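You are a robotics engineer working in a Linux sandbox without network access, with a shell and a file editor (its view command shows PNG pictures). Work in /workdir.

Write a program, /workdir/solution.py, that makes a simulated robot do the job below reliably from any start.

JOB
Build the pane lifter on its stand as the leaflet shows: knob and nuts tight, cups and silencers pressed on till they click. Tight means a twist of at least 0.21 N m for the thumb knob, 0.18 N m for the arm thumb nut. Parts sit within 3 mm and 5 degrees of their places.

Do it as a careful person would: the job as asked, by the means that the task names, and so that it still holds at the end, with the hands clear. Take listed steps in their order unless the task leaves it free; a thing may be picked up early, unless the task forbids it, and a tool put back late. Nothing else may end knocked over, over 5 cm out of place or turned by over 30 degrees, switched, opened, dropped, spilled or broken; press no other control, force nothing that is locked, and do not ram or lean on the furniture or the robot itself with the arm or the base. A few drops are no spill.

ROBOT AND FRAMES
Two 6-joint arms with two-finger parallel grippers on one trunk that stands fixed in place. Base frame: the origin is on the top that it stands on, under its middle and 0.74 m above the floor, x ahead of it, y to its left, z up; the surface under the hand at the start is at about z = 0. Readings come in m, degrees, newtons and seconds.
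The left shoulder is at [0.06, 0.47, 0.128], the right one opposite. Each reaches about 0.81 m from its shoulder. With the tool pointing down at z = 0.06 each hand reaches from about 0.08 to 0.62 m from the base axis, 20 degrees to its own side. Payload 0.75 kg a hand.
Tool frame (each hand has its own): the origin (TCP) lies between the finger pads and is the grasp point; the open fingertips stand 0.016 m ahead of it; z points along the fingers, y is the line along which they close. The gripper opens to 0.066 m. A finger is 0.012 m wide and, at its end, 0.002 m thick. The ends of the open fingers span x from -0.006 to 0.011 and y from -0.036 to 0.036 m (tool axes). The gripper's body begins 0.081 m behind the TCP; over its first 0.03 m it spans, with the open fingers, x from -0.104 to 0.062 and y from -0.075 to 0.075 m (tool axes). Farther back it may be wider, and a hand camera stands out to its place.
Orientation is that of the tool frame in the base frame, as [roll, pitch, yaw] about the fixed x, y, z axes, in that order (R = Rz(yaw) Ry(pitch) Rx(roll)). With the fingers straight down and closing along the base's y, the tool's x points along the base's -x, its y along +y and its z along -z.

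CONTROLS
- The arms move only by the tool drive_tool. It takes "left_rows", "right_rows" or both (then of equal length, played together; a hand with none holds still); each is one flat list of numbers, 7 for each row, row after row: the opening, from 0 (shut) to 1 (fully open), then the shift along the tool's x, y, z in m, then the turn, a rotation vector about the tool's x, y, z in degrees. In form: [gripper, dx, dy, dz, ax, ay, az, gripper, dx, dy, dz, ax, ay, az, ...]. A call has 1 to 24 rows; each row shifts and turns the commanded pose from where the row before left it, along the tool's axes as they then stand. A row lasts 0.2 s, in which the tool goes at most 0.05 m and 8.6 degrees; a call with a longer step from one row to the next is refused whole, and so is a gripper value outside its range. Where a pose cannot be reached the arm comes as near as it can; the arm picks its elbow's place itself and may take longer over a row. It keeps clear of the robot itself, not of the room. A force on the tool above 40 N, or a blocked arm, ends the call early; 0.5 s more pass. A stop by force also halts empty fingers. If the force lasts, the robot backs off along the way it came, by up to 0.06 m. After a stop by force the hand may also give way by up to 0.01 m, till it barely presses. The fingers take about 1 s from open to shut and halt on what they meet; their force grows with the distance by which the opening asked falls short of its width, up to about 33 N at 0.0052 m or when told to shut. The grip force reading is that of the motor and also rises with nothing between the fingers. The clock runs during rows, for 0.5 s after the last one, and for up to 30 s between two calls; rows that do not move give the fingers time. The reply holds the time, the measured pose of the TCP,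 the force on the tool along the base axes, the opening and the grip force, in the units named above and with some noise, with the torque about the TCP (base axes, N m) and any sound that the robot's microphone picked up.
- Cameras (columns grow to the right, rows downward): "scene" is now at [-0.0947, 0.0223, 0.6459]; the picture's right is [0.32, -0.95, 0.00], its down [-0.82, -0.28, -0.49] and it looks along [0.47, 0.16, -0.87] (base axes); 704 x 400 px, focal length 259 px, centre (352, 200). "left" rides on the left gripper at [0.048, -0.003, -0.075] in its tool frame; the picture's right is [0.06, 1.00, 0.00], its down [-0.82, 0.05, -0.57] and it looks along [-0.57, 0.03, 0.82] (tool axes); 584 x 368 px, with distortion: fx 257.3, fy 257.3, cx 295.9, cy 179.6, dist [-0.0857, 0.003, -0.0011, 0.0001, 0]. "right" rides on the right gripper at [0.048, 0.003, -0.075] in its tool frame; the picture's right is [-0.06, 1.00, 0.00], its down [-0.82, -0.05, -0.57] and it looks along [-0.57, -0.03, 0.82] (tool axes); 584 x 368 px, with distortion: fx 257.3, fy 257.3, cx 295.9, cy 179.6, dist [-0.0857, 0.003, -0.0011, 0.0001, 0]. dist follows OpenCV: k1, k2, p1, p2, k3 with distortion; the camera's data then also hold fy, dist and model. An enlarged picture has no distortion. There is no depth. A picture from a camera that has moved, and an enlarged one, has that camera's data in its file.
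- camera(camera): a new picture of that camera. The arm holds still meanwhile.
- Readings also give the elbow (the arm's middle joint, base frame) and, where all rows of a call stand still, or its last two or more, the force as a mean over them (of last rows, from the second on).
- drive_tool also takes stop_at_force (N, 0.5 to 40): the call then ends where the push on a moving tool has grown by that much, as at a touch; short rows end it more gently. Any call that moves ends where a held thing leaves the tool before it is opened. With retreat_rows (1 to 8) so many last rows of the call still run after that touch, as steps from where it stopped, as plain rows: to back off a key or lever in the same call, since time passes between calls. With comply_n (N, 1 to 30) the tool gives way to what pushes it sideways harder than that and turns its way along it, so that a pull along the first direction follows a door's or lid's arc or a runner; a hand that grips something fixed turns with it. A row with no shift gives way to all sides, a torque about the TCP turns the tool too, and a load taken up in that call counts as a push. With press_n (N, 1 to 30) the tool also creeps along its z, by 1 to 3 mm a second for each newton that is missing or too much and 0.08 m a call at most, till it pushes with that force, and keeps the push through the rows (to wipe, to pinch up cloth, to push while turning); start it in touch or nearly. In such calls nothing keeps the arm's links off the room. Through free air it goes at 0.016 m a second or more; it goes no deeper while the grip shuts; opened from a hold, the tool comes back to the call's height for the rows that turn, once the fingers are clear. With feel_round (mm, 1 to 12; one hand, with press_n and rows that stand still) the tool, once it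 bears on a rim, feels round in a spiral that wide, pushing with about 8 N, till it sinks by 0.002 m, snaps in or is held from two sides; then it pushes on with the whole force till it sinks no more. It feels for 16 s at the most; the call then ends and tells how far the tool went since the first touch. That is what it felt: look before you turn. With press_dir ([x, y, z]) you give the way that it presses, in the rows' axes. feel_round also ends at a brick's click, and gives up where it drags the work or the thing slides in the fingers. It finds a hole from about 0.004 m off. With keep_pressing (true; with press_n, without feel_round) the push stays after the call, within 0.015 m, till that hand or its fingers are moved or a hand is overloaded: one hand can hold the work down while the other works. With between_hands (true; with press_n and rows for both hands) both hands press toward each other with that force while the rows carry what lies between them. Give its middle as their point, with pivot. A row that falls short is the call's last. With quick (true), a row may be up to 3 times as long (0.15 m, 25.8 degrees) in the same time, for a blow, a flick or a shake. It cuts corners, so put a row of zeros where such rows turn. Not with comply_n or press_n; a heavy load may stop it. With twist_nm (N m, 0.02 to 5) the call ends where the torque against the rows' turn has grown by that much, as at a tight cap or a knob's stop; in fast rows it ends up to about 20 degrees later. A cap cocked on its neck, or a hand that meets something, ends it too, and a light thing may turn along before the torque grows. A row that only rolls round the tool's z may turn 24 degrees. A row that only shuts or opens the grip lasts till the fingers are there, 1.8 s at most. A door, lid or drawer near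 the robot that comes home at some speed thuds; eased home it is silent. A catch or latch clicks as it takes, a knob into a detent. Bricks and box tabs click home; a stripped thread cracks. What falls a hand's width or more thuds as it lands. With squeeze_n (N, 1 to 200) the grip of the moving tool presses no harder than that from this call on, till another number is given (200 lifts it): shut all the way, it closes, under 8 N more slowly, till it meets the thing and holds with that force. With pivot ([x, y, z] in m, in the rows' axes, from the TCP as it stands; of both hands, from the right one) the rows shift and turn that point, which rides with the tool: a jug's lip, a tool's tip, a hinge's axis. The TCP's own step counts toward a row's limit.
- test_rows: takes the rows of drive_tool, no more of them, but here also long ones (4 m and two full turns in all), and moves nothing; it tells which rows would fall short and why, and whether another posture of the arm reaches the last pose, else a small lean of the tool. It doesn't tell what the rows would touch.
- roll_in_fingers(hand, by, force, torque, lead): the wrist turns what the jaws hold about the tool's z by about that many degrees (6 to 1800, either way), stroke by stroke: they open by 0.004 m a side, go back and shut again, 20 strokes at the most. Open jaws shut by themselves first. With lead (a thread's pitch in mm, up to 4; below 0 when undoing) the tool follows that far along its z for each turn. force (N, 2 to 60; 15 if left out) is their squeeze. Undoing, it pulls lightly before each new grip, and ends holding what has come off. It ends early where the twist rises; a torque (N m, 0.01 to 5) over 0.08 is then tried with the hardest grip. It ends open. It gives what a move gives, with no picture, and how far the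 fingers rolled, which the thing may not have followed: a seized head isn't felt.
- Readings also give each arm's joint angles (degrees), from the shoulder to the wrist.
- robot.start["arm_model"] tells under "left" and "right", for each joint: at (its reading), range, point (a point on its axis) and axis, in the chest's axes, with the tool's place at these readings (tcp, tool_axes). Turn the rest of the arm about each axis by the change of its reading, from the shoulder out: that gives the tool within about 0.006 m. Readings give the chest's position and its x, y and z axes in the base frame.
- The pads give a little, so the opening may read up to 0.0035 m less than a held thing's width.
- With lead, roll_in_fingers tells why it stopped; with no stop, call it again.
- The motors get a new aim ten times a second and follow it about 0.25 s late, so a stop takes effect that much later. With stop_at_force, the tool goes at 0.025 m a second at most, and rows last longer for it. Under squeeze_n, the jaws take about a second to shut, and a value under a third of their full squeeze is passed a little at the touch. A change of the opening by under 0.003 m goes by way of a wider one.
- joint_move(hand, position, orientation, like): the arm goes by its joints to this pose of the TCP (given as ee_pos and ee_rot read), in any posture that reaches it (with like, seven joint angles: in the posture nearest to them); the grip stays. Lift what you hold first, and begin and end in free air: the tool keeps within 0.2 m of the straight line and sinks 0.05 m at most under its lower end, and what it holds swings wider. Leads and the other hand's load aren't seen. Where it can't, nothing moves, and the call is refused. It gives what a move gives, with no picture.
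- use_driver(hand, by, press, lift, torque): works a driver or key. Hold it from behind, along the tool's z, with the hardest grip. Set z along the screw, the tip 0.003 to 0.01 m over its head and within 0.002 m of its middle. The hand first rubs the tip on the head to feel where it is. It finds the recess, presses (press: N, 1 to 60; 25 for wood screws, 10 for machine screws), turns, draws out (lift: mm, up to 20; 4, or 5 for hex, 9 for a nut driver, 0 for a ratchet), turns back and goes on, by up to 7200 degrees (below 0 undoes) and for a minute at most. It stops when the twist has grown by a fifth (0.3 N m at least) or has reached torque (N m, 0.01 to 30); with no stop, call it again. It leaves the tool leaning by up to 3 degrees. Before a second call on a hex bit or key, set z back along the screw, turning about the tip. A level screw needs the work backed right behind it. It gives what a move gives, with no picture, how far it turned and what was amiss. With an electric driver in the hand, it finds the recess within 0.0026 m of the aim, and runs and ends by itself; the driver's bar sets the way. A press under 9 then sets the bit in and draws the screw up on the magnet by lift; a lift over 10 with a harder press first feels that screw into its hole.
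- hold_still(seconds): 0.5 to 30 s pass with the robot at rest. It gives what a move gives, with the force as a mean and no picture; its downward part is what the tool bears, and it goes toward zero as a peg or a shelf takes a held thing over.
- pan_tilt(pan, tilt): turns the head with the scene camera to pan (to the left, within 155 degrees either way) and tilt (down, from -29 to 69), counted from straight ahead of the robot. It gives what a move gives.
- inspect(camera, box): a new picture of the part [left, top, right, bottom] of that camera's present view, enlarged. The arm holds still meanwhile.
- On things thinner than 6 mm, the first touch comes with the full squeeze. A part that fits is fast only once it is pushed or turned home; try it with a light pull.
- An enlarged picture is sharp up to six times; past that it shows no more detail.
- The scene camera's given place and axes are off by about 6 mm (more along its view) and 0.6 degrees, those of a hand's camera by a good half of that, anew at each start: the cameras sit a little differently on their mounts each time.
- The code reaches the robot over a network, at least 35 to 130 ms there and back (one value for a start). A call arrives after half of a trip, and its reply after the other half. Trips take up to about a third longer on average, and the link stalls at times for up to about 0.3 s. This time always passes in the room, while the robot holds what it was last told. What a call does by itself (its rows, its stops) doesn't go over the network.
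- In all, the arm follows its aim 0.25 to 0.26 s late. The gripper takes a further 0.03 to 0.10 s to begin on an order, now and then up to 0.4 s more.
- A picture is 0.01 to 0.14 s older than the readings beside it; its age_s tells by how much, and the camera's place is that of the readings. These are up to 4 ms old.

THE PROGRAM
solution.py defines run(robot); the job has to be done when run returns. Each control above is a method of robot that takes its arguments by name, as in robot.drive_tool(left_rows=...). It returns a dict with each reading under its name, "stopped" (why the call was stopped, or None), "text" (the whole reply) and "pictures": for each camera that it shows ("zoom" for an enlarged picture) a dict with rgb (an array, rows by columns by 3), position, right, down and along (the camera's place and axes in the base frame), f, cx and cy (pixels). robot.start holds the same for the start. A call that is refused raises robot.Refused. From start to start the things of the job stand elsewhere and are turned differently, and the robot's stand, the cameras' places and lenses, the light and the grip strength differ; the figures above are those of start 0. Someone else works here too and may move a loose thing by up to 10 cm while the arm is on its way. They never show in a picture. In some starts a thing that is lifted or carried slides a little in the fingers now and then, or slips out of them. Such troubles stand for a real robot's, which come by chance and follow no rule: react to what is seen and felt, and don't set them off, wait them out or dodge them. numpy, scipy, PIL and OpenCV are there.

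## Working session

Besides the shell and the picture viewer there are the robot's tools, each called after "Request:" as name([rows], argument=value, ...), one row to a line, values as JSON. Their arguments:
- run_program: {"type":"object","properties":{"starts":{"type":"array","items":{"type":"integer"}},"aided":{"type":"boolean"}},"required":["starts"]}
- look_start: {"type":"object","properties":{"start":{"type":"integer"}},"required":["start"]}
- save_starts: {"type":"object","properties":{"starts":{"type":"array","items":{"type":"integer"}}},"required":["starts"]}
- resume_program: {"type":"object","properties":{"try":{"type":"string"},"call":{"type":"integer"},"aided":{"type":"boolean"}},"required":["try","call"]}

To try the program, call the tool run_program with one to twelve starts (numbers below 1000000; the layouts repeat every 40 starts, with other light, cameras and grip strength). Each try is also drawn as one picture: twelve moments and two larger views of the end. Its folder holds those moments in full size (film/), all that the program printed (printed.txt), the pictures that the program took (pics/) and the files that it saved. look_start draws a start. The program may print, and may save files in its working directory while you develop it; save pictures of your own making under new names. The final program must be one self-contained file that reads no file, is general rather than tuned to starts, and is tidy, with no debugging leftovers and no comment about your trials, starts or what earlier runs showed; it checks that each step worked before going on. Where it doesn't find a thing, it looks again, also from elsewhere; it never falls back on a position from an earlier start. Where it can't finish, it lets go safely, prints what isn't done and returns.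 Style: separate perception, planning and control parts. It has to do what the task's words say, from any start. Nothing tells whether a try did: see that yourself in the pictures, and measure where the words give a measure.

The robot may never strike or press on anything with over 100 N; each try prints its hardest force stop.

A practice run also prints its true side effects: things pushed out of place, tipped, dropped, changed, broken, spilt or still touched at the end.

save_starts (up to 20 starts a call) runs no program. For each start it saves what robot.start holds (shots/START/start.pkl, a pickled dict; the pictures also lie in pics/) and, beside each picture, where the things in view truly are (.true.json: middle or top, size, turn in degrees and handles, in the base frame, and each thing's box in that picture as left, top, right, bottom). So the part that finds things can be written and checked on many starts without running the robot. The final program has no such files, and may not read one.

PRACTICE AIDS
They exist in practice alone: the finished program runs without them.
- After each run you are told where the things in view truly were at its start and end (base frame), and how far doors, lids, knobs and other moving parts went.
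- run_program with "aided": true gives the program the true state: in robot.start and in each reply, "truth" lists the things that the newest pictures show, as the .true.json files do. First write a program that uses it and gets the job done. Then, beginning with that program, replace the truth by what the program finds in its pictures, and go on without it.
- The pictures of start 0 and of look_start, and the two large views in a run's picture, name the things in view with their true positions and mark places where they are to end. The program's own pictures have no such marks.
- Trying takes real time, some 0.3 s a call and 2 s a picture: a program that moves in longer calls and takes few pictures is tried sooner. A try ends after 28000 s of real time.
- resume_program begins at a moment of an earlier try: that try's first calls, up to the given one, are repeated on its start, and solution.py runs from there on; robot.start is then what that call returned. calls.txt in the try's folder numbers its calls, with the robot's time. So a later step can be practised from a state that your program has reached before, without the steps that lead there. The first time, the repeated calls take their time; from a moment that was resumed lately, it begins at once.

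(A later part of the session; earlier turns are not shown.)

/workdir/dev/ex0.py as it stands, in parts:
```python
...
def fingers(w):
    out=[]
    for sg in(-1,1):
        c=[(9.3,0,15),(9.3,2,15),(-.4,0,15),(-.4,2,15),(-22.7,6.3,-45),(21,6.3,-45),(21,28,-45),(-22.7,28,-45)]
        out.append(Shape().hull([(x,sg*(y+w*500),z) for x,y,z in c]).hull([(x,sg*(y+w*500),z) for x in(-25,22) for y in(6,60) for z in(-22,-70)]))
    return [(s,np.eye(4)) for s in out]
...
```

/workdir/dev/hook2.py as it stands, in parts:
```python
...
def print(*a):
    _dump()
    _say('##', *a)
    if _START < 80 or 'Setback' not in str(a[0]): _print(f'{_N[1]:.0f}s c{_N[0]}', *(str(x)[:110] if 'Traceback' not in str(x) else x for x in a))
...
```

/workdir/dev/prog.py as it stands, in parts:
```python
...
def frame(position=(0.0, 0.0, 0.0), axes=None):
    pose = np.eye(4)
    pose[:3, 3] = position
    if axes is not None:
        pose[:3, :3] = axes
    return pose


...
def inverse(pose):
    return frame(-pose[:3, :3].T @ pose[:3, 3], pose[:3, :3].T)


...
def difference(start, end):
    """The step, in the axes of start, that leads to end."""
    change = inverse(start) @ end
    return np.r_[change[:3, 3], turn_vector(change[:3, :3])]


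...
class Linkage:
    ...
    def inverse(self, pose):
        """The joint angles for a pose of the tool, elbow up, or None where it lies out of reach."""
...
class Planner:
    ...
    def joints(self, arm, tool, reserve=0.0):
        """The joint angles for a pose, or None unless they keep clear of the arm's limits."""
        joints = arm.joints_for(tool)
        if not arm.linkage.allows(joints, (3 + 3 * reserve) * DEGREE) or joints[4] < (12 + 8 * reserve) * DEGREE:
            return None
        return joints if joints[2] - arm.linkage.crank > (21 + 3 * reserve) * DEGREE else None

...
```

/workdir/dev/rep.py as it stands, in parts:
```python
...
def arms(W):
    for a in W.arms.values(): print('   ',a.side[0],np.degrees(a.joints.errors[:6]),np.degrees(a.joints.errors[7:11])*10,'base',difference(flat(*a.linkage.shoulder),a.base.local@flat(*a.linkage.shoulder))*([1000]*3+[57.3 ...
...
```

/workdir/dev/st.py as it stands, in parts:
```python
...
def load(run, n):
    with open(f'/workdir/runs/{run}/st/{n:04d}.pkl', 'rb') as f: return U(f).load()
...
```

Request:
run_program(starts=[200,202,204,206,208,210,213,217], aided=true)

```text
start 200: the program ran to its end; ended at 3715 s after 2711 calls; force stops 7, the hardest at 49 N; side effects: none; picture: runs/045_start200/film.png
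truly, at the start (base frame, m): main beam middle [0.145, 0.222, 0.018], turned 86.0 degrees; vacuum ejector middle [0.374, 0.522, 0.011], turned 156.0 degrees; cross arm middle [0.273, 0.279, 0.025], turned 71.0 degrees; buffer sleeve middle [0.243, 0.215, 0.012], turned -53.0 degrees; buffer sleeve middle [0.187, 0.01, 0.012], turned -57.0 degrees; cross arm middle [0.416, 0.401, 0.025], turned -94.0 degrees; buffer sleeve middle [0.153, -0.116, 0.012], turned -128.0 degrees; buffer sleeve middle [0.393, -0.07, 0.012], turned 33.0 degrees; thumb knob middle [0.305, -0.303, 0.01], turned -144.0 degrees; arm thumb nut middle [0.319, -0.102, 0.008], turned -72.0 degrees; exhaust silencer middle [0.09, -0.243, 0.016], turned 66.0 degrees; bellows suction cup middle [0.282, -0.201, 0.016], turned 81.0 degrees; bellows suction cup middle [0.377, -0.208, 0.016], turned -33.0 degrees; arm thumb nut middle [0.386, -0.141, 0.008], turned 142.0 degrees; exhaust silencer middle [0.367, -0.03, 0.016], turned -77.0 degrees; bellows suction cup middle [0.634, -0.216, 0.016], turned -55.0 degrees
truly, at the end (base frame, m): main beam middle [0.36, 0.13, 0.068], turned 88.0 degrees; vacuum ejector middle [0.36, 0.13, 0.073], turned 88.0 degrees; cross arm middle [0.363, 0.227, 0.087], turned -92.0 degrees; buffer sleeve middle [0.243, 0.215, 0.012], turned -53.0 degrees; buffer sleeve middle [0.187, 0.01, 0.012], turned -57.0 degrees; cross arm middle [0.358, 0.034, 0.087], turned -92.0 degrees; buffer sleeve middle [0.153, -0.116, 0.012], turned -128.0 degrees; buffer sleeve middle [0.393, -0.07, 0.012], turned 33.0 degrees; thumb knob middle [0.36, 0.13, 0.093], turned 118.0 degrees; arm thumb nut middle [0.357, 0.033, 0.087], turned 160.0 degrees; exhaust silencer middle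 [0.139, 0.199, 0.016], turned -60.0 degrees; bellows suction cup middle [0.282, -0.201, 0.016], turned 81.0 degrees; bellows suction cup middle [0.377, -0.208, 0.016], turned -33.0 degrees; arm thumb nut middle [0.363, 0.227, 0.086], turned -161.0 degrees; exhaust silencer middle [0.371, 0.193, 0.016], turned -129.0 degrees; bellows suction cup middle [0.634, -0.216, 0.016], turned -55.0 degrees
3710s c2710 Stopping: the left silencer would not go on
3715s c2711 Not done: left silencer, right silencer, far left sleeve, near left sleeve, far right sleeve, near right sleev
cpu 208 mem 182

start 202: the program ran to its end; ended at 1413 s after 1066 calls; force stops 0; side effects: none; picture: runs/045_start202/film.png
truly, at the start (base frame, m): main beam middle [0.115, 0.253, 0.018], turned 177.0 degrees; vacuum ejector middle [0.441, 0.345, 0.011], turned -64.0 degrees; cross arm middle [0.389, 0.489, 0.025], turned -95.0 degrees; buffer sleeve middle [0.329, -0.034, 0.012], turned 180.0 degrees; buffer sleeve middle [0.201, 0.174, 0.012], turned -13.0 degrees; cross arm middle [0.27, 0.511, 0.025], turned -7.0 degrees; buffer sleeve middle [0.113, -0.2, 0.012], turned 32.0 degrees; buffer sleeve middle [0.437, -0.125, 0.012], turned 139.0 degrees; thumb knob middle [0.568, -0.278, 0.01], turned 122.0 degrees; arm thumb nut middle [0.259, -0.301, 0.008], turned 95.0 degrees; exhaust silencer middle [0.492, -0.308, 0.016], turned -19.0 degrees; bellows suction cup middle [0.449, 0.224, 0.016], turned 66.0 degrees; bellows suction cup middle [0.237, -0.001, 0.016], turned -163.0 degrees; arm thumb nut middle [0.486, -0.017, 0.008], turned 39.0 degrees; exhaust silencer middle [0.36, -0.087, 0.016], turned -65.0 degrees; bellows suction cup middle [0.408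, 0.002, 0.016], turned 146.0 degrees
truly, at the end (base frame, m): main beam middle [0.36, 0.131, 0.068], turned -90.0 degrees; vacuum ejector middle [0.361, 0.13, 0.073], turned -90.0 degrees; cross arm middle [0.359, 0.228, 0.087], turned -90.0 degrees; buffer sleeve middle [0.298, 0.227, 0.09], turned -92.0 degrees; buffer sleeve middle [0.419, 0.227, 0.09], turned -13.0 degrees; cross arm middle [0.36, 0.033, 0.087], turned -90.0 degrees; buffer sleeve middle [0.299, 0.033, 0.09], turned -139.0 degrees; buffer sleeve middle [0.42, 0.034, 0.09], turned -97.0 degrees; thumb knob middle [0.36, 0.13, 0.093], turned -25.0 degrees; arm thumb nut middle [0.359, 0.228, 0.082], turned 24.0 degrees; exhaust silencer middle [0.361, 0.089, 0.091], turned 148.0 degrees; bellows suction cup middle [0.419, 0.228, 0.118], turned -113.0 degrees; bellows suction cup middle [0.299, 0.228, 0.118], turned 15.0 degrees; arm thumb nut middle [0.36, 0.034, 0.082], turned -165.0 degrees; exhaust silencer middle [0.361, 0.171, 0.091], turned -104.0 degrees; bellows suction cup middle [0.3, 0.033, 0.118], turned 148.0 degrees
work done c950
AUDIT knob tw 0.24 ft -0.01>0.27 roll 6.2 true +0 | nut tw 0.09 ft 0.00>0.17 roll 11.4 true +0 | nut tw 0.20 ft -0.02>0.28 roll 0.5 true +0
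tor [0.361, 0.13, 0.073] t0 cup [0.419, 0.228, 0.118] t0 cup [0.299, 0.228, 0.118] t0 cup [0.3, 0.033, 0.118] t0 cup [0.3, 0.033, 0.118] t0 tilts [0, 0, 0, 0, 0, 0, 0, 0, 0, 0, 0, 0, 0, 0, 0, 0]
1413s c1066 The pane lifter is built.
cpu 82 mem 168

start 204: the program ran to its end; ended at 1334 s after 1006 calls; force stops 0; side effects: none; picture: runs/045_start204/film.png
truly, at the start (base frame, m): main beam middle [0.152, 0.116, 0.018], turned 60.0 degrees; vacuum ejector middle [0.363, 0.454, 0.011], turned 151.0 degrees; cross arm middle [0.364, 0.175, 0.025], turned -175.0 degrees; buffer sleeve middle [0.156, -0.074, 0.012], turned -79.0 degrees; buffer sleeve middle [0.054, -0.341, 0.012], turned -40.0 degrees; cross arm middle [0.196, 0.314, 0.025], turned 156.0 degrees; buffer sleeve middle [0.2, -0.199, 0.012], turned -35.0 degrees; buffer sleeve middle [0.362, -0.242, 0.012], turned -103.0 degrees; thumb knob middle [0.328, -0.325, 0.01], turned 119.0 degrees; arm thumb nut middle [0.254, -0.306, 0.008], turned -32.0 degrees; exhaust silencer middle [0.206, -0.284, 0.016], turned -129.0 degrees; bellows suction cup middle [0.122, -0.182, 0.016], turned -129.0 degrees; bellows suction cup middle [0.189, -0.405, 0.016], turned -107.0 degrees; arm thumb nut middle [0.135, -0.286, 0.008], turned -24.0 degrees; exhaust silencer middle [0.381, -0.048, 0.016], turned -32.0 degrees; bellows suction cup middle [0.448, -0.446, 0.016], turned -28.0 degrees
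truly, at the end (base frame, m): main beam middle [0.259, -0.019, 0.068], turned -90.0 degrees; vacuum ejector middle [0.259, -0.019, 0.073], turned -90.0 degrees; cross arm middle [0.259, -0.117, 0.087], turned -90.0 degrees; buffer sleeve middle [0.319, 0.078, 0.09], turned 115.0 degrees; buffer sleeve middle [0.199, -0.117, 0.09], turned 37.0 degrees; cross arm middle [0.259, 0.078, 0.087], turned 90.0 degrees; buffer sleeve middle [0.319, -0.116, 0.09], turned -80.0 degrees; buffer sleeve middle [0.198, 0.077, 0.09], turned 105.0 degrees; thumb knob middle [0.26, -0.02, 0.093], turned -35.0 degrees; arm thumb nut middle [0.259, 0.078, 0.082], turned -104.0 degrees; exhaust silencer middle [0.259, 0.022, 0.091], turned -22.0 degrees; bellows suction cup middle [0.319, -0.116, 0.118], turned -130.0 degrees; bellows suction cup middle [0.199, -0.117, 0.118], turned 33.0 degrees; arm thumb nut middle [0.26, -0.116, 0.082], turned 165.0 degrees; exhaust silencer middle [0.259, -0.06, 0.091], turned -121.0 degrees; bellows suction cup middle [0.319, 0.078, 0.118], turned -101.0 degrees
work done c903
AUDIT knob tw 0.22 ft 0.01>0.19 roll 1.5 true -1 | nut tw 0.23 ft 0.12>0.24 roll 0.2 true +0 | nut tw 0.06 ft 0.00>0.08 roll 11.6 true +0
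tor [0.259, -0.019, 0.073] t0 cup [0.319, 0.078, 0.118] t0 cup [0.319, 0.078, 0.118] t0 cup [0.319, -0.116, 0.118] t0 cup [0.199, -0.117, 0.118] t0 tilts [0, 0, 0, 0, 0, 0, 0, 0, 0, 0, 0, 0, 0, 0, 0, 0]
1334s c1006 The pane lifter is built.
cpu 91 mem 188

start 206: the program ran to its end; ended at 1223 s after 970 calls; force stops 0; side effects: none; picture: runs/045_start206/film.png
truly, at the start (base frame, m): main beam middle [0.178, 0.337, 0.018], turned 13.0 degrees; vacuum ejector middle [0.507, 0.456, 0.011], turned 162.0 degrees; cross arm middle [0.485, 0.299, 0.025], turned 154.0 degrees; buffer sleeve middle [0.471, 0.146, 0.012], turned 90.0 degrees; buffer sleeve middle [0.243, -0.146, 0.012], turned -141.0 degrees; cross arm middle [0.255, 0.247, 0.025], turned 78.0 degrees; buffer sleeve middle [0.196, -0.228, 0.012], turned -173.0 degrees; buffer sleeve middle [0.376, -0.048, 0.012], turned -172.0 degrees; thumb knob middle [0.232, 0.125, 0.01], turned -141.0 degrees; arm thumb nut middle [0.329, 0.046, 0.009], turned 65.0 degrees; exhaust silencer middle [0.183, 0.145, 0.016], turned 92.0 degrees; bellows suction cup middle [0.418, -0.114, 0.016], turned -132.0 degrees; bellows suction cup middle [0.261, -0.364, 0.016], turned 179.0 degrees; arm thumb nut middle [0.114, -0.067, 0.008], turned 133.0 degrees; exhaust silencer middle [0.48, 0.057, 0.016], turned -148.0 degrees; bellows suction cup middle [0.334, -0.138, 0.016], turned -135.0 degrees
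truly, at the end (base frame, m): main beam middle [0.36, 0.131, 0.068], turned 90.0 degrees; vacuum ejector middle [0.36, 0.13, 0.073], turned 90.0 degrees; cross arm middle [0.359, 0.228, 0.087], turned 90.0 degrees; buffer sleeve middle [0.419, 0.228, 0.09], turned 88.0 degrees; buffer sleeve middle [0.419, 0.033, 0.09], turned -156.0 degrees; cross arm middle [0.359, 0.033, 0.087], turned -90.0 degrees; buffer sleeve middle [0.3, 0.033, 0.09], turned 16.0 degrees; buffer sleeve middle [0.298, 0.228, 0.09], turned -176.0 degrees; thumb knob middle [0.36, 0.13, 0.093], turned -68.0 degrees; arm thumb nut middle [0.36, 0.228, 0.082], turned -110.0 degrees; exhaust silencer middle [0.36, 0.089, 0.091], turned 2.0 degrees; bellows suction cup middle [0.299, 0.033, 0.118], turned 61.0 degrees; bellows suction cup middle [0.299, 0.228, 0.118], turned 176.0 degrees; arm thumb nut middle [0.359, 0.034, 0.082], turned -174.0 degrees; exhaust silencer middle [0.36, 0.171, 0.091], turned -136.0 degrees; bellows suction cup middle [0.419, 0.228, 0.118], turned 85.0 degrees
work done c884
AUDIT knob tw 0.24 ft 0.01>0.31 roll 0.7 true +0 | nut tw 0.20 ft -0.01>0.21 roll 1.5 true +0 | nut tw 0.23 ft 0.04>0.34 roll 0.3 true +0
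tor [0.36, 0.13, 0.073] t0 cup [0.419, 0.228, 0.118] t0 cup [0.299, 0.228, 0.118] t0 cup [0.299, 0.033, 0.118] t0 cup [0.299, 0.033, 0.118] t0 tilts [0, 0, 0, 0, 0, 0, 0, 0, 0, 0, 0, 0, 0, 0, 0, 0]
1223s c970 The pane lifter is built.
cpu 70 mem 166

start 208: the program ran to its end; ended at 1421 s after 1053 calls; force stops 0; side effects: none; picture: runs/045_start208/film.png
truly, at the start (base frame, m): main beam middle [0.093, 0.277, 0.018], turned -118.0 degrees; vacuum ejector middle [0.414, 0.234, 0.011], turned -170.0 degrees; cross arm middle [0.2, 0.075, 0.025], turned 19.0 degrees; buffer sleeve middle [0.194, -0.056, 0.012], turned -116.0 degrees; buffer sleeve middle [0.309, -0.073, 0.012], turned 126.0 degrees; cross arm middle [0.322, 0.406, 0.025], turned 53.0 degrees; buffer sleeve middle [0.39, -0.392, 0.012], turned 23.0 degrees; buffer sleeve middle [0.415, -0.179, 0.012], turned 144.0 degrees; thumb knob middle [0.364, -0.218, 0.01], turned 19.0 degrees; arm thumb nut middle [0.426, 0.166, 0.008], turned -55.0 degrees; exhaust silencer middle [0.165, -0.183, 0.016], turned -37.0 degrees; bellows suction cup middle [0.308, 0.253, 0.016], turned 137.0 degrees; bellows suction cup middle [0.333, -0.014, 0.016], turned 14.0 degrees; arm thumb nut middle [0.307, -0.294, 0.008], turned -130.0 degrees; exhaust silencer middle [0.426, -0.29, 0.008], turned -89.0 degrees; bellows suction cup middle [0.124, -0.325, 0.016], turned 122.0 degrees
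truly, at the end (base frame, m): main beam middle [0.31, 0.081, 0.068], turned -90.0 degrees; vacuum ejector middle [0.309, 0.081, 0.073], turned -90.0 degrees; cross arm middle [0.309, -0.017, 0.087], turned 89.0 degrees; buffer sleeve middle [0.37, 0.177, 0.09], turned -116.0 degrees; buffer sleeve middle [0.249, -0.017, 0.09], turned -145.0 degrees; cross arm middle [0.31, 0.178, 0.087], turned -90.0 degrees; buffer sleeve middle [0.25, 0.178, 0.09], turned -156.0 degrees; buffer sleeve middle [0.369, -0.018, 0.09], turned 84.0 degrees; thumb knob middle [0.31, 0.08, 0.093], turned -167.0 degrees; arm thumb nut middle [0.311, 0.178, 0.082], turned -132.0 degrees; exhaust silencer middle [0.309, 0.122, 0.091], turned -43.0 degrees; bellows suction cup middle [0.37, 0.178, 0.118], turned -115.0 degrees; bellows suction cup middle [0.25, 0.178, 0.118], turned 28.0 degrees; arm thumb nut middle [0.31, -0.016, 0.082], turned 73.0 degrees; exhaust silencer middle [0.309, 0.04, 0.091], turned -142.0 degrees; bellows suction cup middle [0.369, -0.017, 0.118], turned 30.0 degrees
work done c970
AUDIT knob tw 0.24 ft 0.00>0.25 roll 0.8 true +0 | nut tw 0.23 ft 0.00>0.27 roll 0.4 true -1 | nut tw 0.23 ft 0.04>0.36 roll 0.2 true +0
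tor [0.309, 0.081, 0.073] t0 cup [0.37, 0.178, 0.118] t0 cup [0.25, 0.178, 0.118] t0 cup [0.369, -0.017, 0.118] t0 cup [0.369, -0.017, 0.118] t0 tilts [0, 0, 0, 0, 0, 0, 0, 0, 0, 0, 0, 0, 0, 0, 0, 0]
1421s c1053 The pane lifter is built.
cpu 81 mem 163

start 210: the program ran to its end; ended at 1605 s after 1218 calls; force stops 0; side effects: none; picture: runs/045_start210/film.png
truly, at the start (base frame, m): main beam middle [0.145, 0.302, 0.018], turned 61.0 degrees; vacuum ejector middle [0.516, 0.415, 0.011], turned 136.0 degrees; cross arm middle [0.487, 0.062, 0.025], turned -30.0 degrees; buffer sleeve middle [0.139, -0.024, 0.012], turned -174.0 degrees; buffer sleeve middle [0.416, -0.078, 0.012], turned -35.0 degrees; cross arm middle [0.445, 0.254, 0.025], turned 110.0 degrees; buffer sleeve middle [0.141, -0.077, 0.012], turned 41.0 degrees; buffer sleeve middle [0.217, -0.111, 0.012], turned -13.0 degrees; thumb knob middle [0.549, -0.432, 0.01], turned -110.0 degrees; arm thumb nut middle [0.293, -0.353, 0.008], turned 5.0 degrees; exhaust silencer middle [0.331, -0.097, 0.016], turned 45.0 degrees; bellows suction cup middle [0.352, -0.321, 0.016], turned -155.0 degrees; bellows suction cup middle [0.255, 0.055, 0.016], turned 2.0 degrees; arm thumb nut middle [0.447, -0.201, 0.008], turned 34.0 degrees; exhaust silencer middle [0.413, -0.147, 0.016], turned 113.0 degrees; bellows suction cup middle [0.56, -0.346, 0.016], turned -148.0 degrees
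truly, at the end (base frame, m): main beam middle [0.36, 0.03, 0.068], turned 90.0 degrees; vacuum ejector middle [0.36, 0.03, 0.073], turned 90.0 degrees; cross arm middle [0.361, -0.067, 0.087], turned -90.0 degrees; buffer sleeve middle [0.299, 0.125, 0.09], turned 6.0 degrees; buffer sleeve middle [0.421, -0.066, 0.09], turned 85.0 degrees; cross arm middle [0.359, 0.127, 0.087], turned -90.0 degrees; buffer sleeve middle [0.419, 0.127, 0.09], turned -23.0 degrees; buffer sleeve middle [0.301, -0.067, 0.09], turned 172.0 degrees; thumb knob middle [0.36, 0.03, 0.093], turned 138.0 degrees; arm thumb nut middle [0.36, 0.127, 0.082], turned -51.0 degrees; exhaust silencer middle [0.36, -0.011, 0.091], turned 45.0 degrees; bellows suction cup middle [0.421, -0.066, 0.118], turned 130.0 degrees; bellows suction cup middle [0.419, 0.127, 0.118], turned -13.0 degrees; arm thumb nut middle [0.361, -0.067, 0.082], turned -85.0 degrees; exhaust silencer middle [0.36, 0.071, 0.091], turned 173.0 degrees; bellows suction cup middle [0.299, 0.126, 0.118], turned 1.0 degrees
work done c1113
AUDIT knob tw 0.23 ft 0.01>0.35 roll 0.3 true +0 | nut tw 0.22 ft -0.01>0.22 roll 0.9 true -1 | nut tw 0.20 ft -0.01>0.19 roll 10.0 true -2
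tor [0.36, 0.03, 0.073] t0 cup [0.419, 0.127, 0.118] t0 cup [0.299, 0.126, 0.118] t0 cup [0.421, -0.066, 0.118] t0 cup [0.421, -0.066, 0.118] t0 tilts [0, 0, 0, 0, 0, 0, 0, 0, 0, 0, 0, 0, 0, 0, 0, 0]
1605s c1218 The pane lifter is built.
cpu 77 mem 175

start 213: the program ran to its end; ended at 1355 s after 1029 calls; force stops 0; side effects: none; picture: runs/045_start213/film.png
truly, at the start (base frame, m): main beam middle [0.332, 0.366, 0.018], turned 96.0 degrees; vacuum ejector middle [0.494, 0.326, 0.011], turned -44.0 degrees; cross arm middle [0.38, 0.184, 0.025], turned 93.0 degrees; buffer sleeve middle [0.362, -0.222, 0.012], turned -116.0 degrees; buffer sleeve middle [0.257, 0.081, 0.012], turned 27.0 degrees; cross arm middle [0.152, 0.212, 0.025], turned -35.0 degrees; buffer sleeve middle [0.223, -0.318, 0.012], turned 30.0 degrees; buffer sleeve middle [0.521, -0.209, 0.012], turned 47.0 degrees; thumb knob middle [0.507, -0.06, 0.01], turned 13.0 degrees; arm thumb nut middle [0.507, 0.17, 0.008], turned -12.0 degrees; exhaust silencer middle [0.374, -0.443, 0.016], turned 176.0 degrees; bellows suction cup middle [0.18, 0.024, 0.016], turned -54.0 degrees; bellows suction cup middle [0.441, 0.094, 0.016], turned 131.0 degrees; arm thumb nut middle [0.374, -0.298, 0.008], turned 148.0 degrees; exhaust silencer middle [0.541, -0.324, 0.016], turned 64.0 degrees; bellows suction cup middle [0.462, -0.161, 0.016], turned -176.0 degrees
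truly, at the end (base frame, m): main beam middle [0.36, 0.029, 0.068], turned -90.0 degrees; vacuum ejector middle [0.36, 0.03, 0.073], turned -90.0 degrees; cross arm middle [0.359, 0.127, 0.087], turned 90.0 degrees; buffer sleeve middle [0.3, -0.068, 0.09], turned 74.0 degrees; buffer sleeve middle [0.419, 0.127, 0.09], turned -2.0 degrees; cross arm middle [0.359, -0.068, 0.087], turned -90.0 degrees; buffer sleeve middle [0.419, -0.069, 0.09], turned -44.0 degrees; buffer sleeve middle [0.299, 0.126, 0.09], turned 126.0 degrees; thumb knob middle [0.36, 0.03, 0.093], turned -142.0 degrees; arm thumb nut middle [0.359, 0.126, 0.082], turned 61.0 degrees; exhaust silencer middle [0.36, 0.071, 0.091], turned 101.0 degrees; bellows suction cup middle [0.299, 0.127, 0.118], turned 124.0 degrees; bellows suction cup middle [0.419, 0.127, 0.118], turned -44.0 degrees; arm thumb nut middle [0.36, -0.068, 0.082], turned -28.0 degrees; exhaust silencer middle [0.36, -0.011, 0.091], turned -43.0 degrees; bellows suction cup middle [0.419, -0.068, 0.118], turned 124.0 degrees
work done c927
AUDIT knob tw 0.23 ft 0.01>0.32 roll 0.2 true -1 | nut tw 0.20 ft 0.03>0.18 roll 9.4 true -1 | nut tw 0.23 ft -0.02>0.29 roll 0.3 true +0
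tor [0.36, 0.03, 0.073] t0 cup [0.419, 0.127, 0.118] t0 cup [0.299, 0.127, 0.118] t0 cup [0.419, -0.068, 0.118] t0 cup [0.419, -0.068, 0.118] t0 tilts [0, 0, 0, 0, 0, 0, 0, 0, 0, 0, 0, 0, 0, 0, 0, 0]
1354s c1029 The pane lifter is built.
cpu 74 mem 183

start 217: the program ran to its end; ended at 1371 s after 1083 calls; force stops 0; side effects: none; picture: runs/045_start217/film.png
truly, at the start (base frame, m): main beam middle [0.144, 0.262, 0.018], turned -86.0 degrees; vacuum ejector middle [0.241, 0.346, 0.011], turned 96.0 degrees; cross arm middle [0.398, 0.239, 0.025], turned 130.0 degrees; buffer sleeve middle [0.436, -0.122, 0.012], turned -114.0 degrees; buffer sleeve middle [0.425, -0.335, 0.012], turned 74.0 degrees; cross arm middle [0.42, 0.384, 0.025], turned -33.0 degrees; buffer sleeve middle [0.282, -0.123, 0.012], turned -96.0 degrees; buffer sleeve middle [0.232, -0.061, 0.012], turned -19.0 degrees; thumb knob middle [0.155, 0.079, 0.01], turned -130.0 degrees; arm thumb nut middle [0.178, -0.217, 0.008], turned 107.0 degrees; exhaust silencer middle [0.304, -0.041, 0.016], turned 101.0 degrees; bellows suction cup middle [0.227, 0.223, 0.016], turned 23.0 degrees; bellows suction cup middle [0.225, -0.006, 0.016], turned -145.0 degrees; arm thumb nut middle [0.354, -0.141, 0.008], turned 161.0 degrees; exhaust silencer middle [0.096, -0.153, 0.016], turned 33.0 degrees; bellows suction cup middle [0.43, -0.267, 0.016], turned 30.0 degrees
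truly, at the end (base frame, m): main beam middle [0.31, 0.079, 0.068], turned -90.0 degrees; vacuum ejector middle [0.31, 0.079, 0.073], turned -90.0 degrees; cross arm middle [0.31, 0.176, 0.087], turned -90.0 degrees; buffer sleeve middle [0.25, -0.017, 0.09], turned 23.0 degrees; buffer sleeve middle [0.37, -0.017, 0.09], turned 19.0 degrees; cross arm middle [0.31, -0.017, 0.087], turned 90.0 degrees; buffer sleeve middle [0.25, 0.175, 0.09], turned -30.0 degrees; buffer sleeve middle [0.37, 0.176, 0.09], turned -93.0 degrees; thumb knob middle [0.31, 0.08, 0.093], turned -50.0 degrees; arm thumb nut middle [0.31, 0.176, 0.082], turned 13.0 degrees; exhaust silencer middle [0.31, 0.038, 0.091], turned -178.0 degrees; bellows suction cup middle [0.37, 0.176, 0.118], turned 83.0 degrees; bellows suction cup middle [0.37, -0.017, 0.118], turned -29.0 degrees; arm thumb nut middle [0.31, -0.018, 0.082], turned -12.0 degrees; exhaust silencer middle [0.31, 0.12, 0.091], turned 39.0 degrees; bellows suction cup middle [0.25, 0.176, 0.118], turned 31.0 degrees
work done c982
AUDIT knob tw 0.24 ft 0.05>0.28 roll -0.2 true -1 | nut tw 0.23 ft 0.01>0.29 roll 0.4 true -1 | nut tw 0.20 ft -0.02>0.15 roll 10.5 true -1
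tor [0.31, 0.079, 0.073] t0 cup [0.37, 0.176, 0.118] t0 cup [0.25, 0.176, 0.118] t0 cup [0.37, -0.017, 0.118] t0 cup [0.37, -0.017, 0.118] t0 tilts [0, 0, 0, 0, 0, 0, 0, 0, 0, 0, 0, 0, 0, 0, 0, 0]
1371s c1083 The pane lifter is built.
cpu 86 mem 179
```

```bash
cd /workdir; cp final_044.py solution.py; cd dev; cat ev lg; ./ev 045_start200 0 900 | cut -c1-190 | head -90
```

```text
#!/bin/bash
# ev RUN_START FROM [TO]
grep -E "PICK|PUT|MOUNT|##|DONE|INJECT|forget| add|refind|MEND|LABEL|SIDESTEP|HEARD (p|t)" /workdir/runs/$1/log.txt | awk -v a=$2 -v b=${3:-99999} '{c=substr($2,2)+0} c>=a&&c<=b' | cut -d' ' -f2- | sed -E 's/ +cpu [0-9]+//; s/silencer/sil/g; s/thumb //g; s/suction //; s/Setback: //; s/ +/ /g; s/\.[0-9]*( |\])/\1/g' | cut -c1-90 | paste -sd';' 
#!/bin/bash
# lg RUN_START A B [width]
awk -v a=$2 -v b=$3 '{c=substr($2,2)+0} c>=a&&c<=b' /workdir/runs/$1/log.txt | grep -v " TRUE \| look s" | cut -d' ' -f2- | cut -c1-${4:-130}
c6 add leaflet upright [612 131];c6 add stand upright [344 132];c6 add main beam upright [129 221];c6 add ejector upright [348 518];c6 add cross arm lying [252 276];c6 add cross arm upright 
```

```bash
cd /workdir/dev; ./ev 045_start200 0 1100; echo; grep STOP ../runs/045_start200/log.txt | cut -c1-170 | grep -v torque
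```

```text
c6 add leaflet upright [612 131];c6 add stand upright [344 132];c6 add main beam upright [129 221];c6 add ejector upright [348 518];c6 add cross arm lying [252 276];c6 add cross arm upright [393 399];c8 add sleeve upright [380 -66];c8 add cup upright [ 623 -210];c8 add nut upright [ 375 -138];c8 add sil upright [353 -27];c8 add nut upright [306 -99];c8 add cup upright [ 272 -199];c9 add cup upright [ 442 -367];c9 add knob upright [ 297 -301];c10 forget cross arm loose [254 280 12 ];c10 add cross arm upright [256 282];c10 add sleeve upright [228 218];c11 add sleeve upright [174 12];c11 add sleeve upright [ 142 -114];c15 add sil upright [ 79 -243];c28 add cup upright [ 370 -201];c41 PICK cross arm upright left [271 281 5] lean 0;c55 PUT upright [300 320] lean 0;c69 PICK main beam upright left [143 224 5] lean 0;c76 ## the left arm was stopped: stopped (left hand): the force on the tool passed its lim;c79 PICK main beam upright left [143 224 5] lean 0;c87 ## the left arm was stopped: stopped (left hand): the force on the tool passed its lim;c90 PICK main beam upright left [143 224 5] lean 30;c103 MOUNT main beam left [358 131 50];c106 ## the main beam cannot be made out in the fingers;c109 MOUNT main beam left [358 131 50];c111 ## the main beam cannot be made out in the fingers;c114 PUT upright [140 200] lean 30;c130 PICK main beam upright left [142 200 5] lean 0;c138 ## the left arm was stopped: stopped (left hand): the force on the tool passed its li;c141 add knob edge [343 333];c141 PICK main beam upright left [142 200 5] lean 0;c155 MOUNT main beam left [357 131 50];c158 ## the main beam cannot be made out in the fingers;c161 MOUNT main beam left [357 131 50];c163 ## the main beam cannot be made out in the fingers;c166 PUT upright [140 200] lean 0;c169 refind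 held [ 3 0 18] -0 rx0 w31 -> held [-14 -0 34] 48 rx3 w31.9;c172 ## the left arm was stopped: stopped (left hand): the force on the tool passed its li;c175 PUT upright [ 80 180] lean 49;c177 refind held [-13 -0 35] 49 rx4 w31 -> held [-14 0 35] 47 rx4 w31.9;c183 ## the left arm was stopped: stopped (left hand): the force on the tool passed its li;c186 PUT upright [180 160] lean 48;c188 refind held [-14 0 35] 48 rx4 w31 -> held [-6 1 20] 52 rx3 w31.7;c191 ## the left arm was stopped: stopped (left hand): the force on the tool passed its li;c192 forget main beam held [179 156 33 ];c195 add knob upright [ 414 -210];c199 add main beam upright [189 171 ];c201 add holder upright [ 429 -262];c208 PICK main beam upright left [189 171 5] lean 0;c222 MOUNT main beam left [357 131 50];c253 refind held [ 2 0 20] -0 rx0 w31 -> held [ 0 0 29] -7 rx0 w31.8;c254 ## the main beam has not gone on straight;c257 MOUNT main beam left [357 131 50];c389 ## the main beam keeps catching;c392 PUT upright [120 140] lean 6;c409 PICK main beam upright left [116 140 5] lean 0;c422 MOUNT main beam left [358 131 50];c424 ## the main beam cannot be made out in the fingers;c427 MOUNT main beam left [358 131 50];c459 refind held [ 3 0 20] -0 rx-0 w31 -> held [12 0 34] -12 rx-0 w31.8;c460 ## the main beam has not gone on straight;c463 PUT upright [140 200] lean 13;c464 ## the left arm was stopped: stopped in row 5 (left hand): the force on the tool pass;c467 PUT upright [ 80 180] lean 13;c483 PICK main beam upright left [ 86 182 5] lean 0;c496 MOUNT main beam left [357 131 50];c498 ## the main beam cannot be made out in the fingers;c501 MOUNT main beam left [357 131 50];c540 DONE main beam aside 0 h 0 ang 1.3;c544 LABEL 0 0 ;c544 PICK ejector upright left [370 524 10] lean 0;c558 MOUNT ejector left [357 131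 62];c560 refind held [ 3 0 15] 0 rx0 w31 -> held [-0 1 19] -3 rx1 w31.7;c589 DONE ejector aside 1 h -0 ang 0.3;c589 PICK knob upright right [ 303 -302 13] lean 0;c600 PUT upright [120 -40] lean 0;c617 PICK knob upright left [119 -39 13] lean 0;c633 MOUNT knob left [357 131 84];c672 ## the knob does not seem to sit right;c675 MEND knob aside 0 h 3 ang 0.7;c760 DONE knob aside 0 h -0 ang 0.8;c760 PICK cross arm upright left [413 403 5] lean 0;c773 MOUNT left cross arm left [359 229 61];c777 refind held [ 3 0 17] -0 rx0 w23 -> held [ 2 1 17] 0 rx-0 w23.6;c884 ## the left cross arm keeps catching;c887 MOUNT left cross arm left [358 229 61 ];c889 refind held [ 2 1 18] -1 rx-0 w23 -> held [ 1 2 19] -0 rx0 w23.6;c1049 ## the left cross arm keeps catching;c1052 PUT upright [140 200] lean 2;c1069 PICK cross arm upright left [296 320 5] lean 0;c1082 MOUNT left cross arm left [358 229 60]

126s c76 STOP stopped (left hand): the force on the tool passed its limit at 49 N (the readings are from after the stop); the commanded pose is now the measured one
142s c87 STOP stopped (left hand): the force on the tool passed its limit at 48 N (the readings are from after the stop); the commanded pose is now the measured one
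217s c138 STOP stopped (left hand): the force on the tool passed its limit at 45 N (the readings are from after the stop); the commanded pose is now the measured one
275s c172 STOP stopped (left hand): the force on the tool passed its limit at 45 N (the readings are from after the stop); the commanded pose is now the measured one
290s c183 STOP stopped (left hand): the force on the tool passed its limit at 40 N (the readings are from after the stop); the commanded pose is now the measured one
303s c191 STOP stopped (left hand): the force on the tool passed its limit at 40 N (the readings are from after the stop); the commanded pose is now the measured one
640s c464 STOP stopped in row 5 (left hand): the force on the tool passed its limit at 40 N (the readings are from after the stop); the commanded pose is now the measured
2004s c1421 STOP stopped in row 1 (left hand): the held thing left the tool; the commanded pose is now the measured one
```

```bash
cd /workdir/dev; ./lg 045_start200 12 112 170; cat > t10.py <<'EOF'
from st import *
for run in sys.argv[1:]:
    ns = sorted(int(f[:4]) for f in os.listdir(f'/workdir/runs/{run}/st'))
    for n in {ns[0], ns[-1]}:
        P = load(run, n); W = P.world
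        for a in W.arms.values():
            k = np.r_[1000, 1000, 1000, 57.3, 57.3, 57.3]
            print(run[-3:], n, a.side[0], 'base', difference(frame(a.linkage.shoulder), a.base.local @ frame(a.linkage.shoulder)) * k, 'j', np.degrees(a.joints.errors[:6]), np.degrees(a.joints.errors[7:11]) * 10, 'cam', difference(np.eye(4), a.camera.local @ inverse(a.mount)) * k, 'fin', difference(np.eye(4), a.fingers.local) * k)
EOF
OMP_NUM_THREADS=1 python3 t10.py 045_start200 045_start202 045_start204 045_start206
```

```text
c15  add silencer upright [  79.4 -243.3]
c18  look r F1.00 sta0.97 bea0.92 arm0.80 arm0.88 eje0.97 sle0.86 
c20  look r F1.00 sta0.93 bea0.89 arm0.89 arm0.92 eje1.00 sle0.88 
c23  look r F1.00 sta0.95 arm0.95 
c25  look r F0.98 cup1.00 sil0.90 
c28  look r F1.00 cup0.89 cup0.98 nut0.91 kno0.92 
c28  add suction cup upright [ 370.6 -201.6]
c31  look l F0.95 sta0.66 sil0.92 sle0.84 sle0.68 cup0.71 
c33  look l F0.94 sta0.84 bea0.74 arm0.71 sle0.76 cup0.93 sle0.70 
c36  look l F0.84 sle0.94 
c38  look l F0.71 bea0.72 sle0.72 sta0.91 
c41  look l F0.90 arm0.87 sta0.79 arm0.88 
c41 PICK cross arm upright left [271.2 281.9   5.6] lean 0  cpu 11
c44  look l arm0.91 bea0.90 sle1.00 
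c48  look l arm0.92 bea0.89 sle0.98 
c52  reach 0.8/3.5 0.7/3.5 0.7/3.4 0.7/3.4
c55 PUT upright  [300. 320.] lean 0
c58  look l arm0.60 eje0.79 held [ 3.5  0.  16.7] -0.4 rx0.0 w23.5
c59  look l arm0.69 eje0.71 held [ 3.5  0.  16.7] -0.4 rx0.0 w23.5
c61  reach 0.8/0.1
c65  lower 7.0 -> -6.0: 0.7/0.5 0.4/1.6 0.4/3.4 0.3/3.2  F [-2.5, -0.2, 22.0]
c69  look l arm0.87 arm0.70 eje0.69 
c69 PICK main beam upright left [143.5 224.1   5.8] lean 0  cpu 15
c71  look l F0.74 bea0.82 sle0.90 
c75  look l F0.78 bea0.95 sle0.77 
c76 STOP stopped (left hand): the force on the tool passed its limit at 49 N (the readings are from after the stop); the commanded pose is now the measured one
c76 ## Setback: the left arm was stopped: stopped (left hand): the force on the tool passed its limit at 49 N (the readings are from after the stop); the commanded pose i
c79  look l F0.72 bea0.84 arm0.72 sle0.94 
c79 PICK main beam upright left [143.4 224.1   5.8] lean 0  cpu 17
c82  look l F0.94 bea0.92 sta0.68 sle0.78 sle0.82 
c86  look l F0.94 bea0.90 sle0.83 
c87 STOP stopped (left hand): the force on the tool passed its limit at 48 N (the readings are from after the stop); the commanded pose is now the measured one
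c87 ## Setback: the left arm was stopped: stopped (left hand): the force on the tool passed its limit at 48 N (the readings are from after the stop); the commanded pose i
c90  look l F0.94 bea0.90 sta0.73 sle0.92 sle0.94 sle0.70 
c90 PICK main beam upright left [143.3 224.    5.8] lean 30  cpu 18
c92  look l F0.94 bea0.71 
c96  look l F0.96 bea0.71 
c100  reach 0.3/6.4 0.4/6.4 0.4/6.3 0.3/6.3
c103 MOUNT main beam left [358.4 131.5  50.2]
c106  look l sta0.55 arm0.64 held [-1.2  0.  19.8] -30.2 rx0.0 w32.0
c106 ## Setback: the main beam cannot be made out in the fingers
c109  look l sta0.66 arm0.90 held [-1.2  0.  19.8] -30.2 rx0.0 w32.0
c109 MOUNT main beam left [358.4 131.6  50.2]
c111  look l sta0.58 arm0.71 held [-1.2  0.  19.8] -30.2 rx0.0 w32.0
c111 ## Setback: the main beam cannot be made out in the fingers
200 76 l base [ 1.6  2.4  7.8  0.1 -0.1 -0. ] j [ 0.4  0.1 -0.6 -1.   1.5 -1.4] [ 0.8  0.6 -0.3  1.2] cam [ 9.9  0.2 -2.1  0.3 -0.1  1.5] fin [ 1.8 -2.6 -0.2 -0.4 -0.2 -0.4]
200 76 r base [ 6.1  0.6 -0.3  0.1  0.1 -0.1] j [-1.1 -0.1  0.2  2.9  1.9  2.3] [-0.1  0.3  0.   0.1] cam [ 5.6 -0.9 -2.3  0.2 -0.1  0.2] fin [-0.   0.3 -0.  -0.1 -0.  -0. ]
200 2711 l base [ 2.7  2.4  5.1  0.1 -0.1 -0. ] j [ 0.4  0.4 -0.3 -0.8  1.6 -2. ] [-0.3 -0.4  1.5  7.3] cam [10.4 -0.  -5.4  0.1 -0.   1.6] fin [ 2.8 -2.3 -4.3 -0.6 -0.2 -0.4]
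200 2711 r base [10.7 -0.9  1.6 -0.2  0.4 -0.1] j [-0.8 -0.4  0.4  2.9  1.8  2.2] [-0.1 -0.1 -0.1 -1.1] cam [ 5.5 -1.2 -1.1  0.1 -0.1  0.3] fin [-0.2  0.   1.3 -0.2  0.  -0. ]
202 594 l base [ 1.1 -0.6 -0.6  0.2  0.   0. ] j [ 0.   0.2  0.1  0.4  0.7 -0.2] [-0.2 -0.8 -0.1 -0.7] cam [-4.4  0.4  0.1  0.3 -0.2 -0.4] fin [-1.6  0.3  0.2  0.2 -0.   0.1]
202 594 r base [ 0.1 -2.7  0.2 -0.6  0.5 -0. ] j [-0.4 -0.8  0.3  1.7 -0.6  1.4] [-0.2 -0.3 -0.2 -1.3] cam [ 3.2 -2.1 -2.5 -0.1 -0.2 -0.2] fin [-0.2  0.8  1.1 -0.2 -0.1  0.1]
202 1066 l base [ 1.3 -0.8 -0.1  0.2  0.   0. ] j [-0.   0.1  0.2  0.4  0.6 -0.2] [-0.1 -0.7 -0.2 -0.7] cam [-4.5  0.3  0.5  0.3 -0.2 -0.4] fin [-1.7  0.2  0.6  0.2  0.   0.1]
202 1066 r base [ 0.2 -2.9  0.3 -0.4  0.4 -0. ] j [-0.4 -0.5  0.3  1.7 -0.6  1.5] [-0.2 -0.5 -0.8  0.6] cam [ 3.1 -2.2 -2.7 -0.1 -0.2 -0.1] fin [-0.3  0.7  1.  -0.2 -0.1  0.1]
204 364 l base [-1.7 -2.2  1.7  0.1  0.1 -0.1] j [-1.2  0.4  0.3  4.1 -0.1  0.2] [-0.2 -0.1 -0.2 -2.5] cam [-1.1 -2.4  2.3  0.2 -0.2 -0. ] fin [-0.8  0.9 -0.2  0.2 -0.1  0. ]
204 364 r base [-0.5  1.1  1.5 -0.2 -0.1  0. ] j [ 0.7  0.   0.5 -2.  -0.4  2.9] [-0.  -0.  -0.1 -0.2] cam [-0.8  0.5 -1.5 -0.2  0.2  0.1] fin [-0.5 -1.1  0.2 -0.1  0.  -0. ]
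204 1006 l base [-1.6 -2.2  1.5  0.2  0.1 -0.1] j [-1.2  0.2  0.4  4.1 -0.1  0.2] [-0.2 -0.3 -0.3 -1.2] cam [-1.1 -2.4  2.6  0.2 -0.1 -0. ] fin [-0.8  0.8  0.   0.2 -0.1  0. ]
204 1006 r base [-0.1  1.3  1.3 -0.1 -0.2  0. ] j [ 0.7  0.1  0.7 -1.9 -0.3  3. ] [-0.  -0.6 -0.5 -0.9] cam [-0.8  0.6 -1.  -0.2  0.3  0.1] fin [-0.5 -1.   0.6 -0.1  0.1 -0. ]
206 970 l base [-0.8  7.6  0.7 -0.   0.2  0.1] j [ 1.4 -0.4  0.6 -5.2 -1.5 -1.6] [-0.1 -1.1  0.1  1.4] cam [-0.  -2.4 -1.7  0.  -0.1 -0. ] fin [-0.1 -0.2  1.2  0.3 -0.   0. ]
206 970 r base [-0.2  2.5  4.9 -0.   0.1 -0. ] j [-0.3  1.2  0.1 -0.5  0.9  2.2] [-0.8 -0.8 -0.7 -0.6] cam [ 1.3  3.5 -5.7  0.4  0.1 -0.1] fin [-1.6 -0.4  0.6  0.   0.1  0. ]
```

```bash
cd /workdir/dev; cat > ovs.py <<'EOF'
import cv2, glob, numpy as np, sys, os
run, a, b = sys.argv[1], int(sys.argv[2]), int(sys.argv[3]); ts = []
for f in sorted(glob.glob(f'/workdir/runs/{run}/ov/*.jpg')):
    m = int(os.path.basename(f)[:4])
    if a <= m <= b:
        t = cv2.resize(cv2.imread(f), (584, 368)); cv2.putText(t, f'c{m}', (3, 18), 0, 0.6, (0, 255, 255), 2); ts.append(t)
n = 3; ts = ts[:12]; ts += [0 * ts[0]] * (-len(ts) % n)
cv2.imwrite('/tmp/a.png', np.vstack([np.hstack(ts[i:i + n]) for i in range(0, len(ts), n)]))
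EOF
python3 ovs.py 045_start200 26 75
```

```text
(no output)
```

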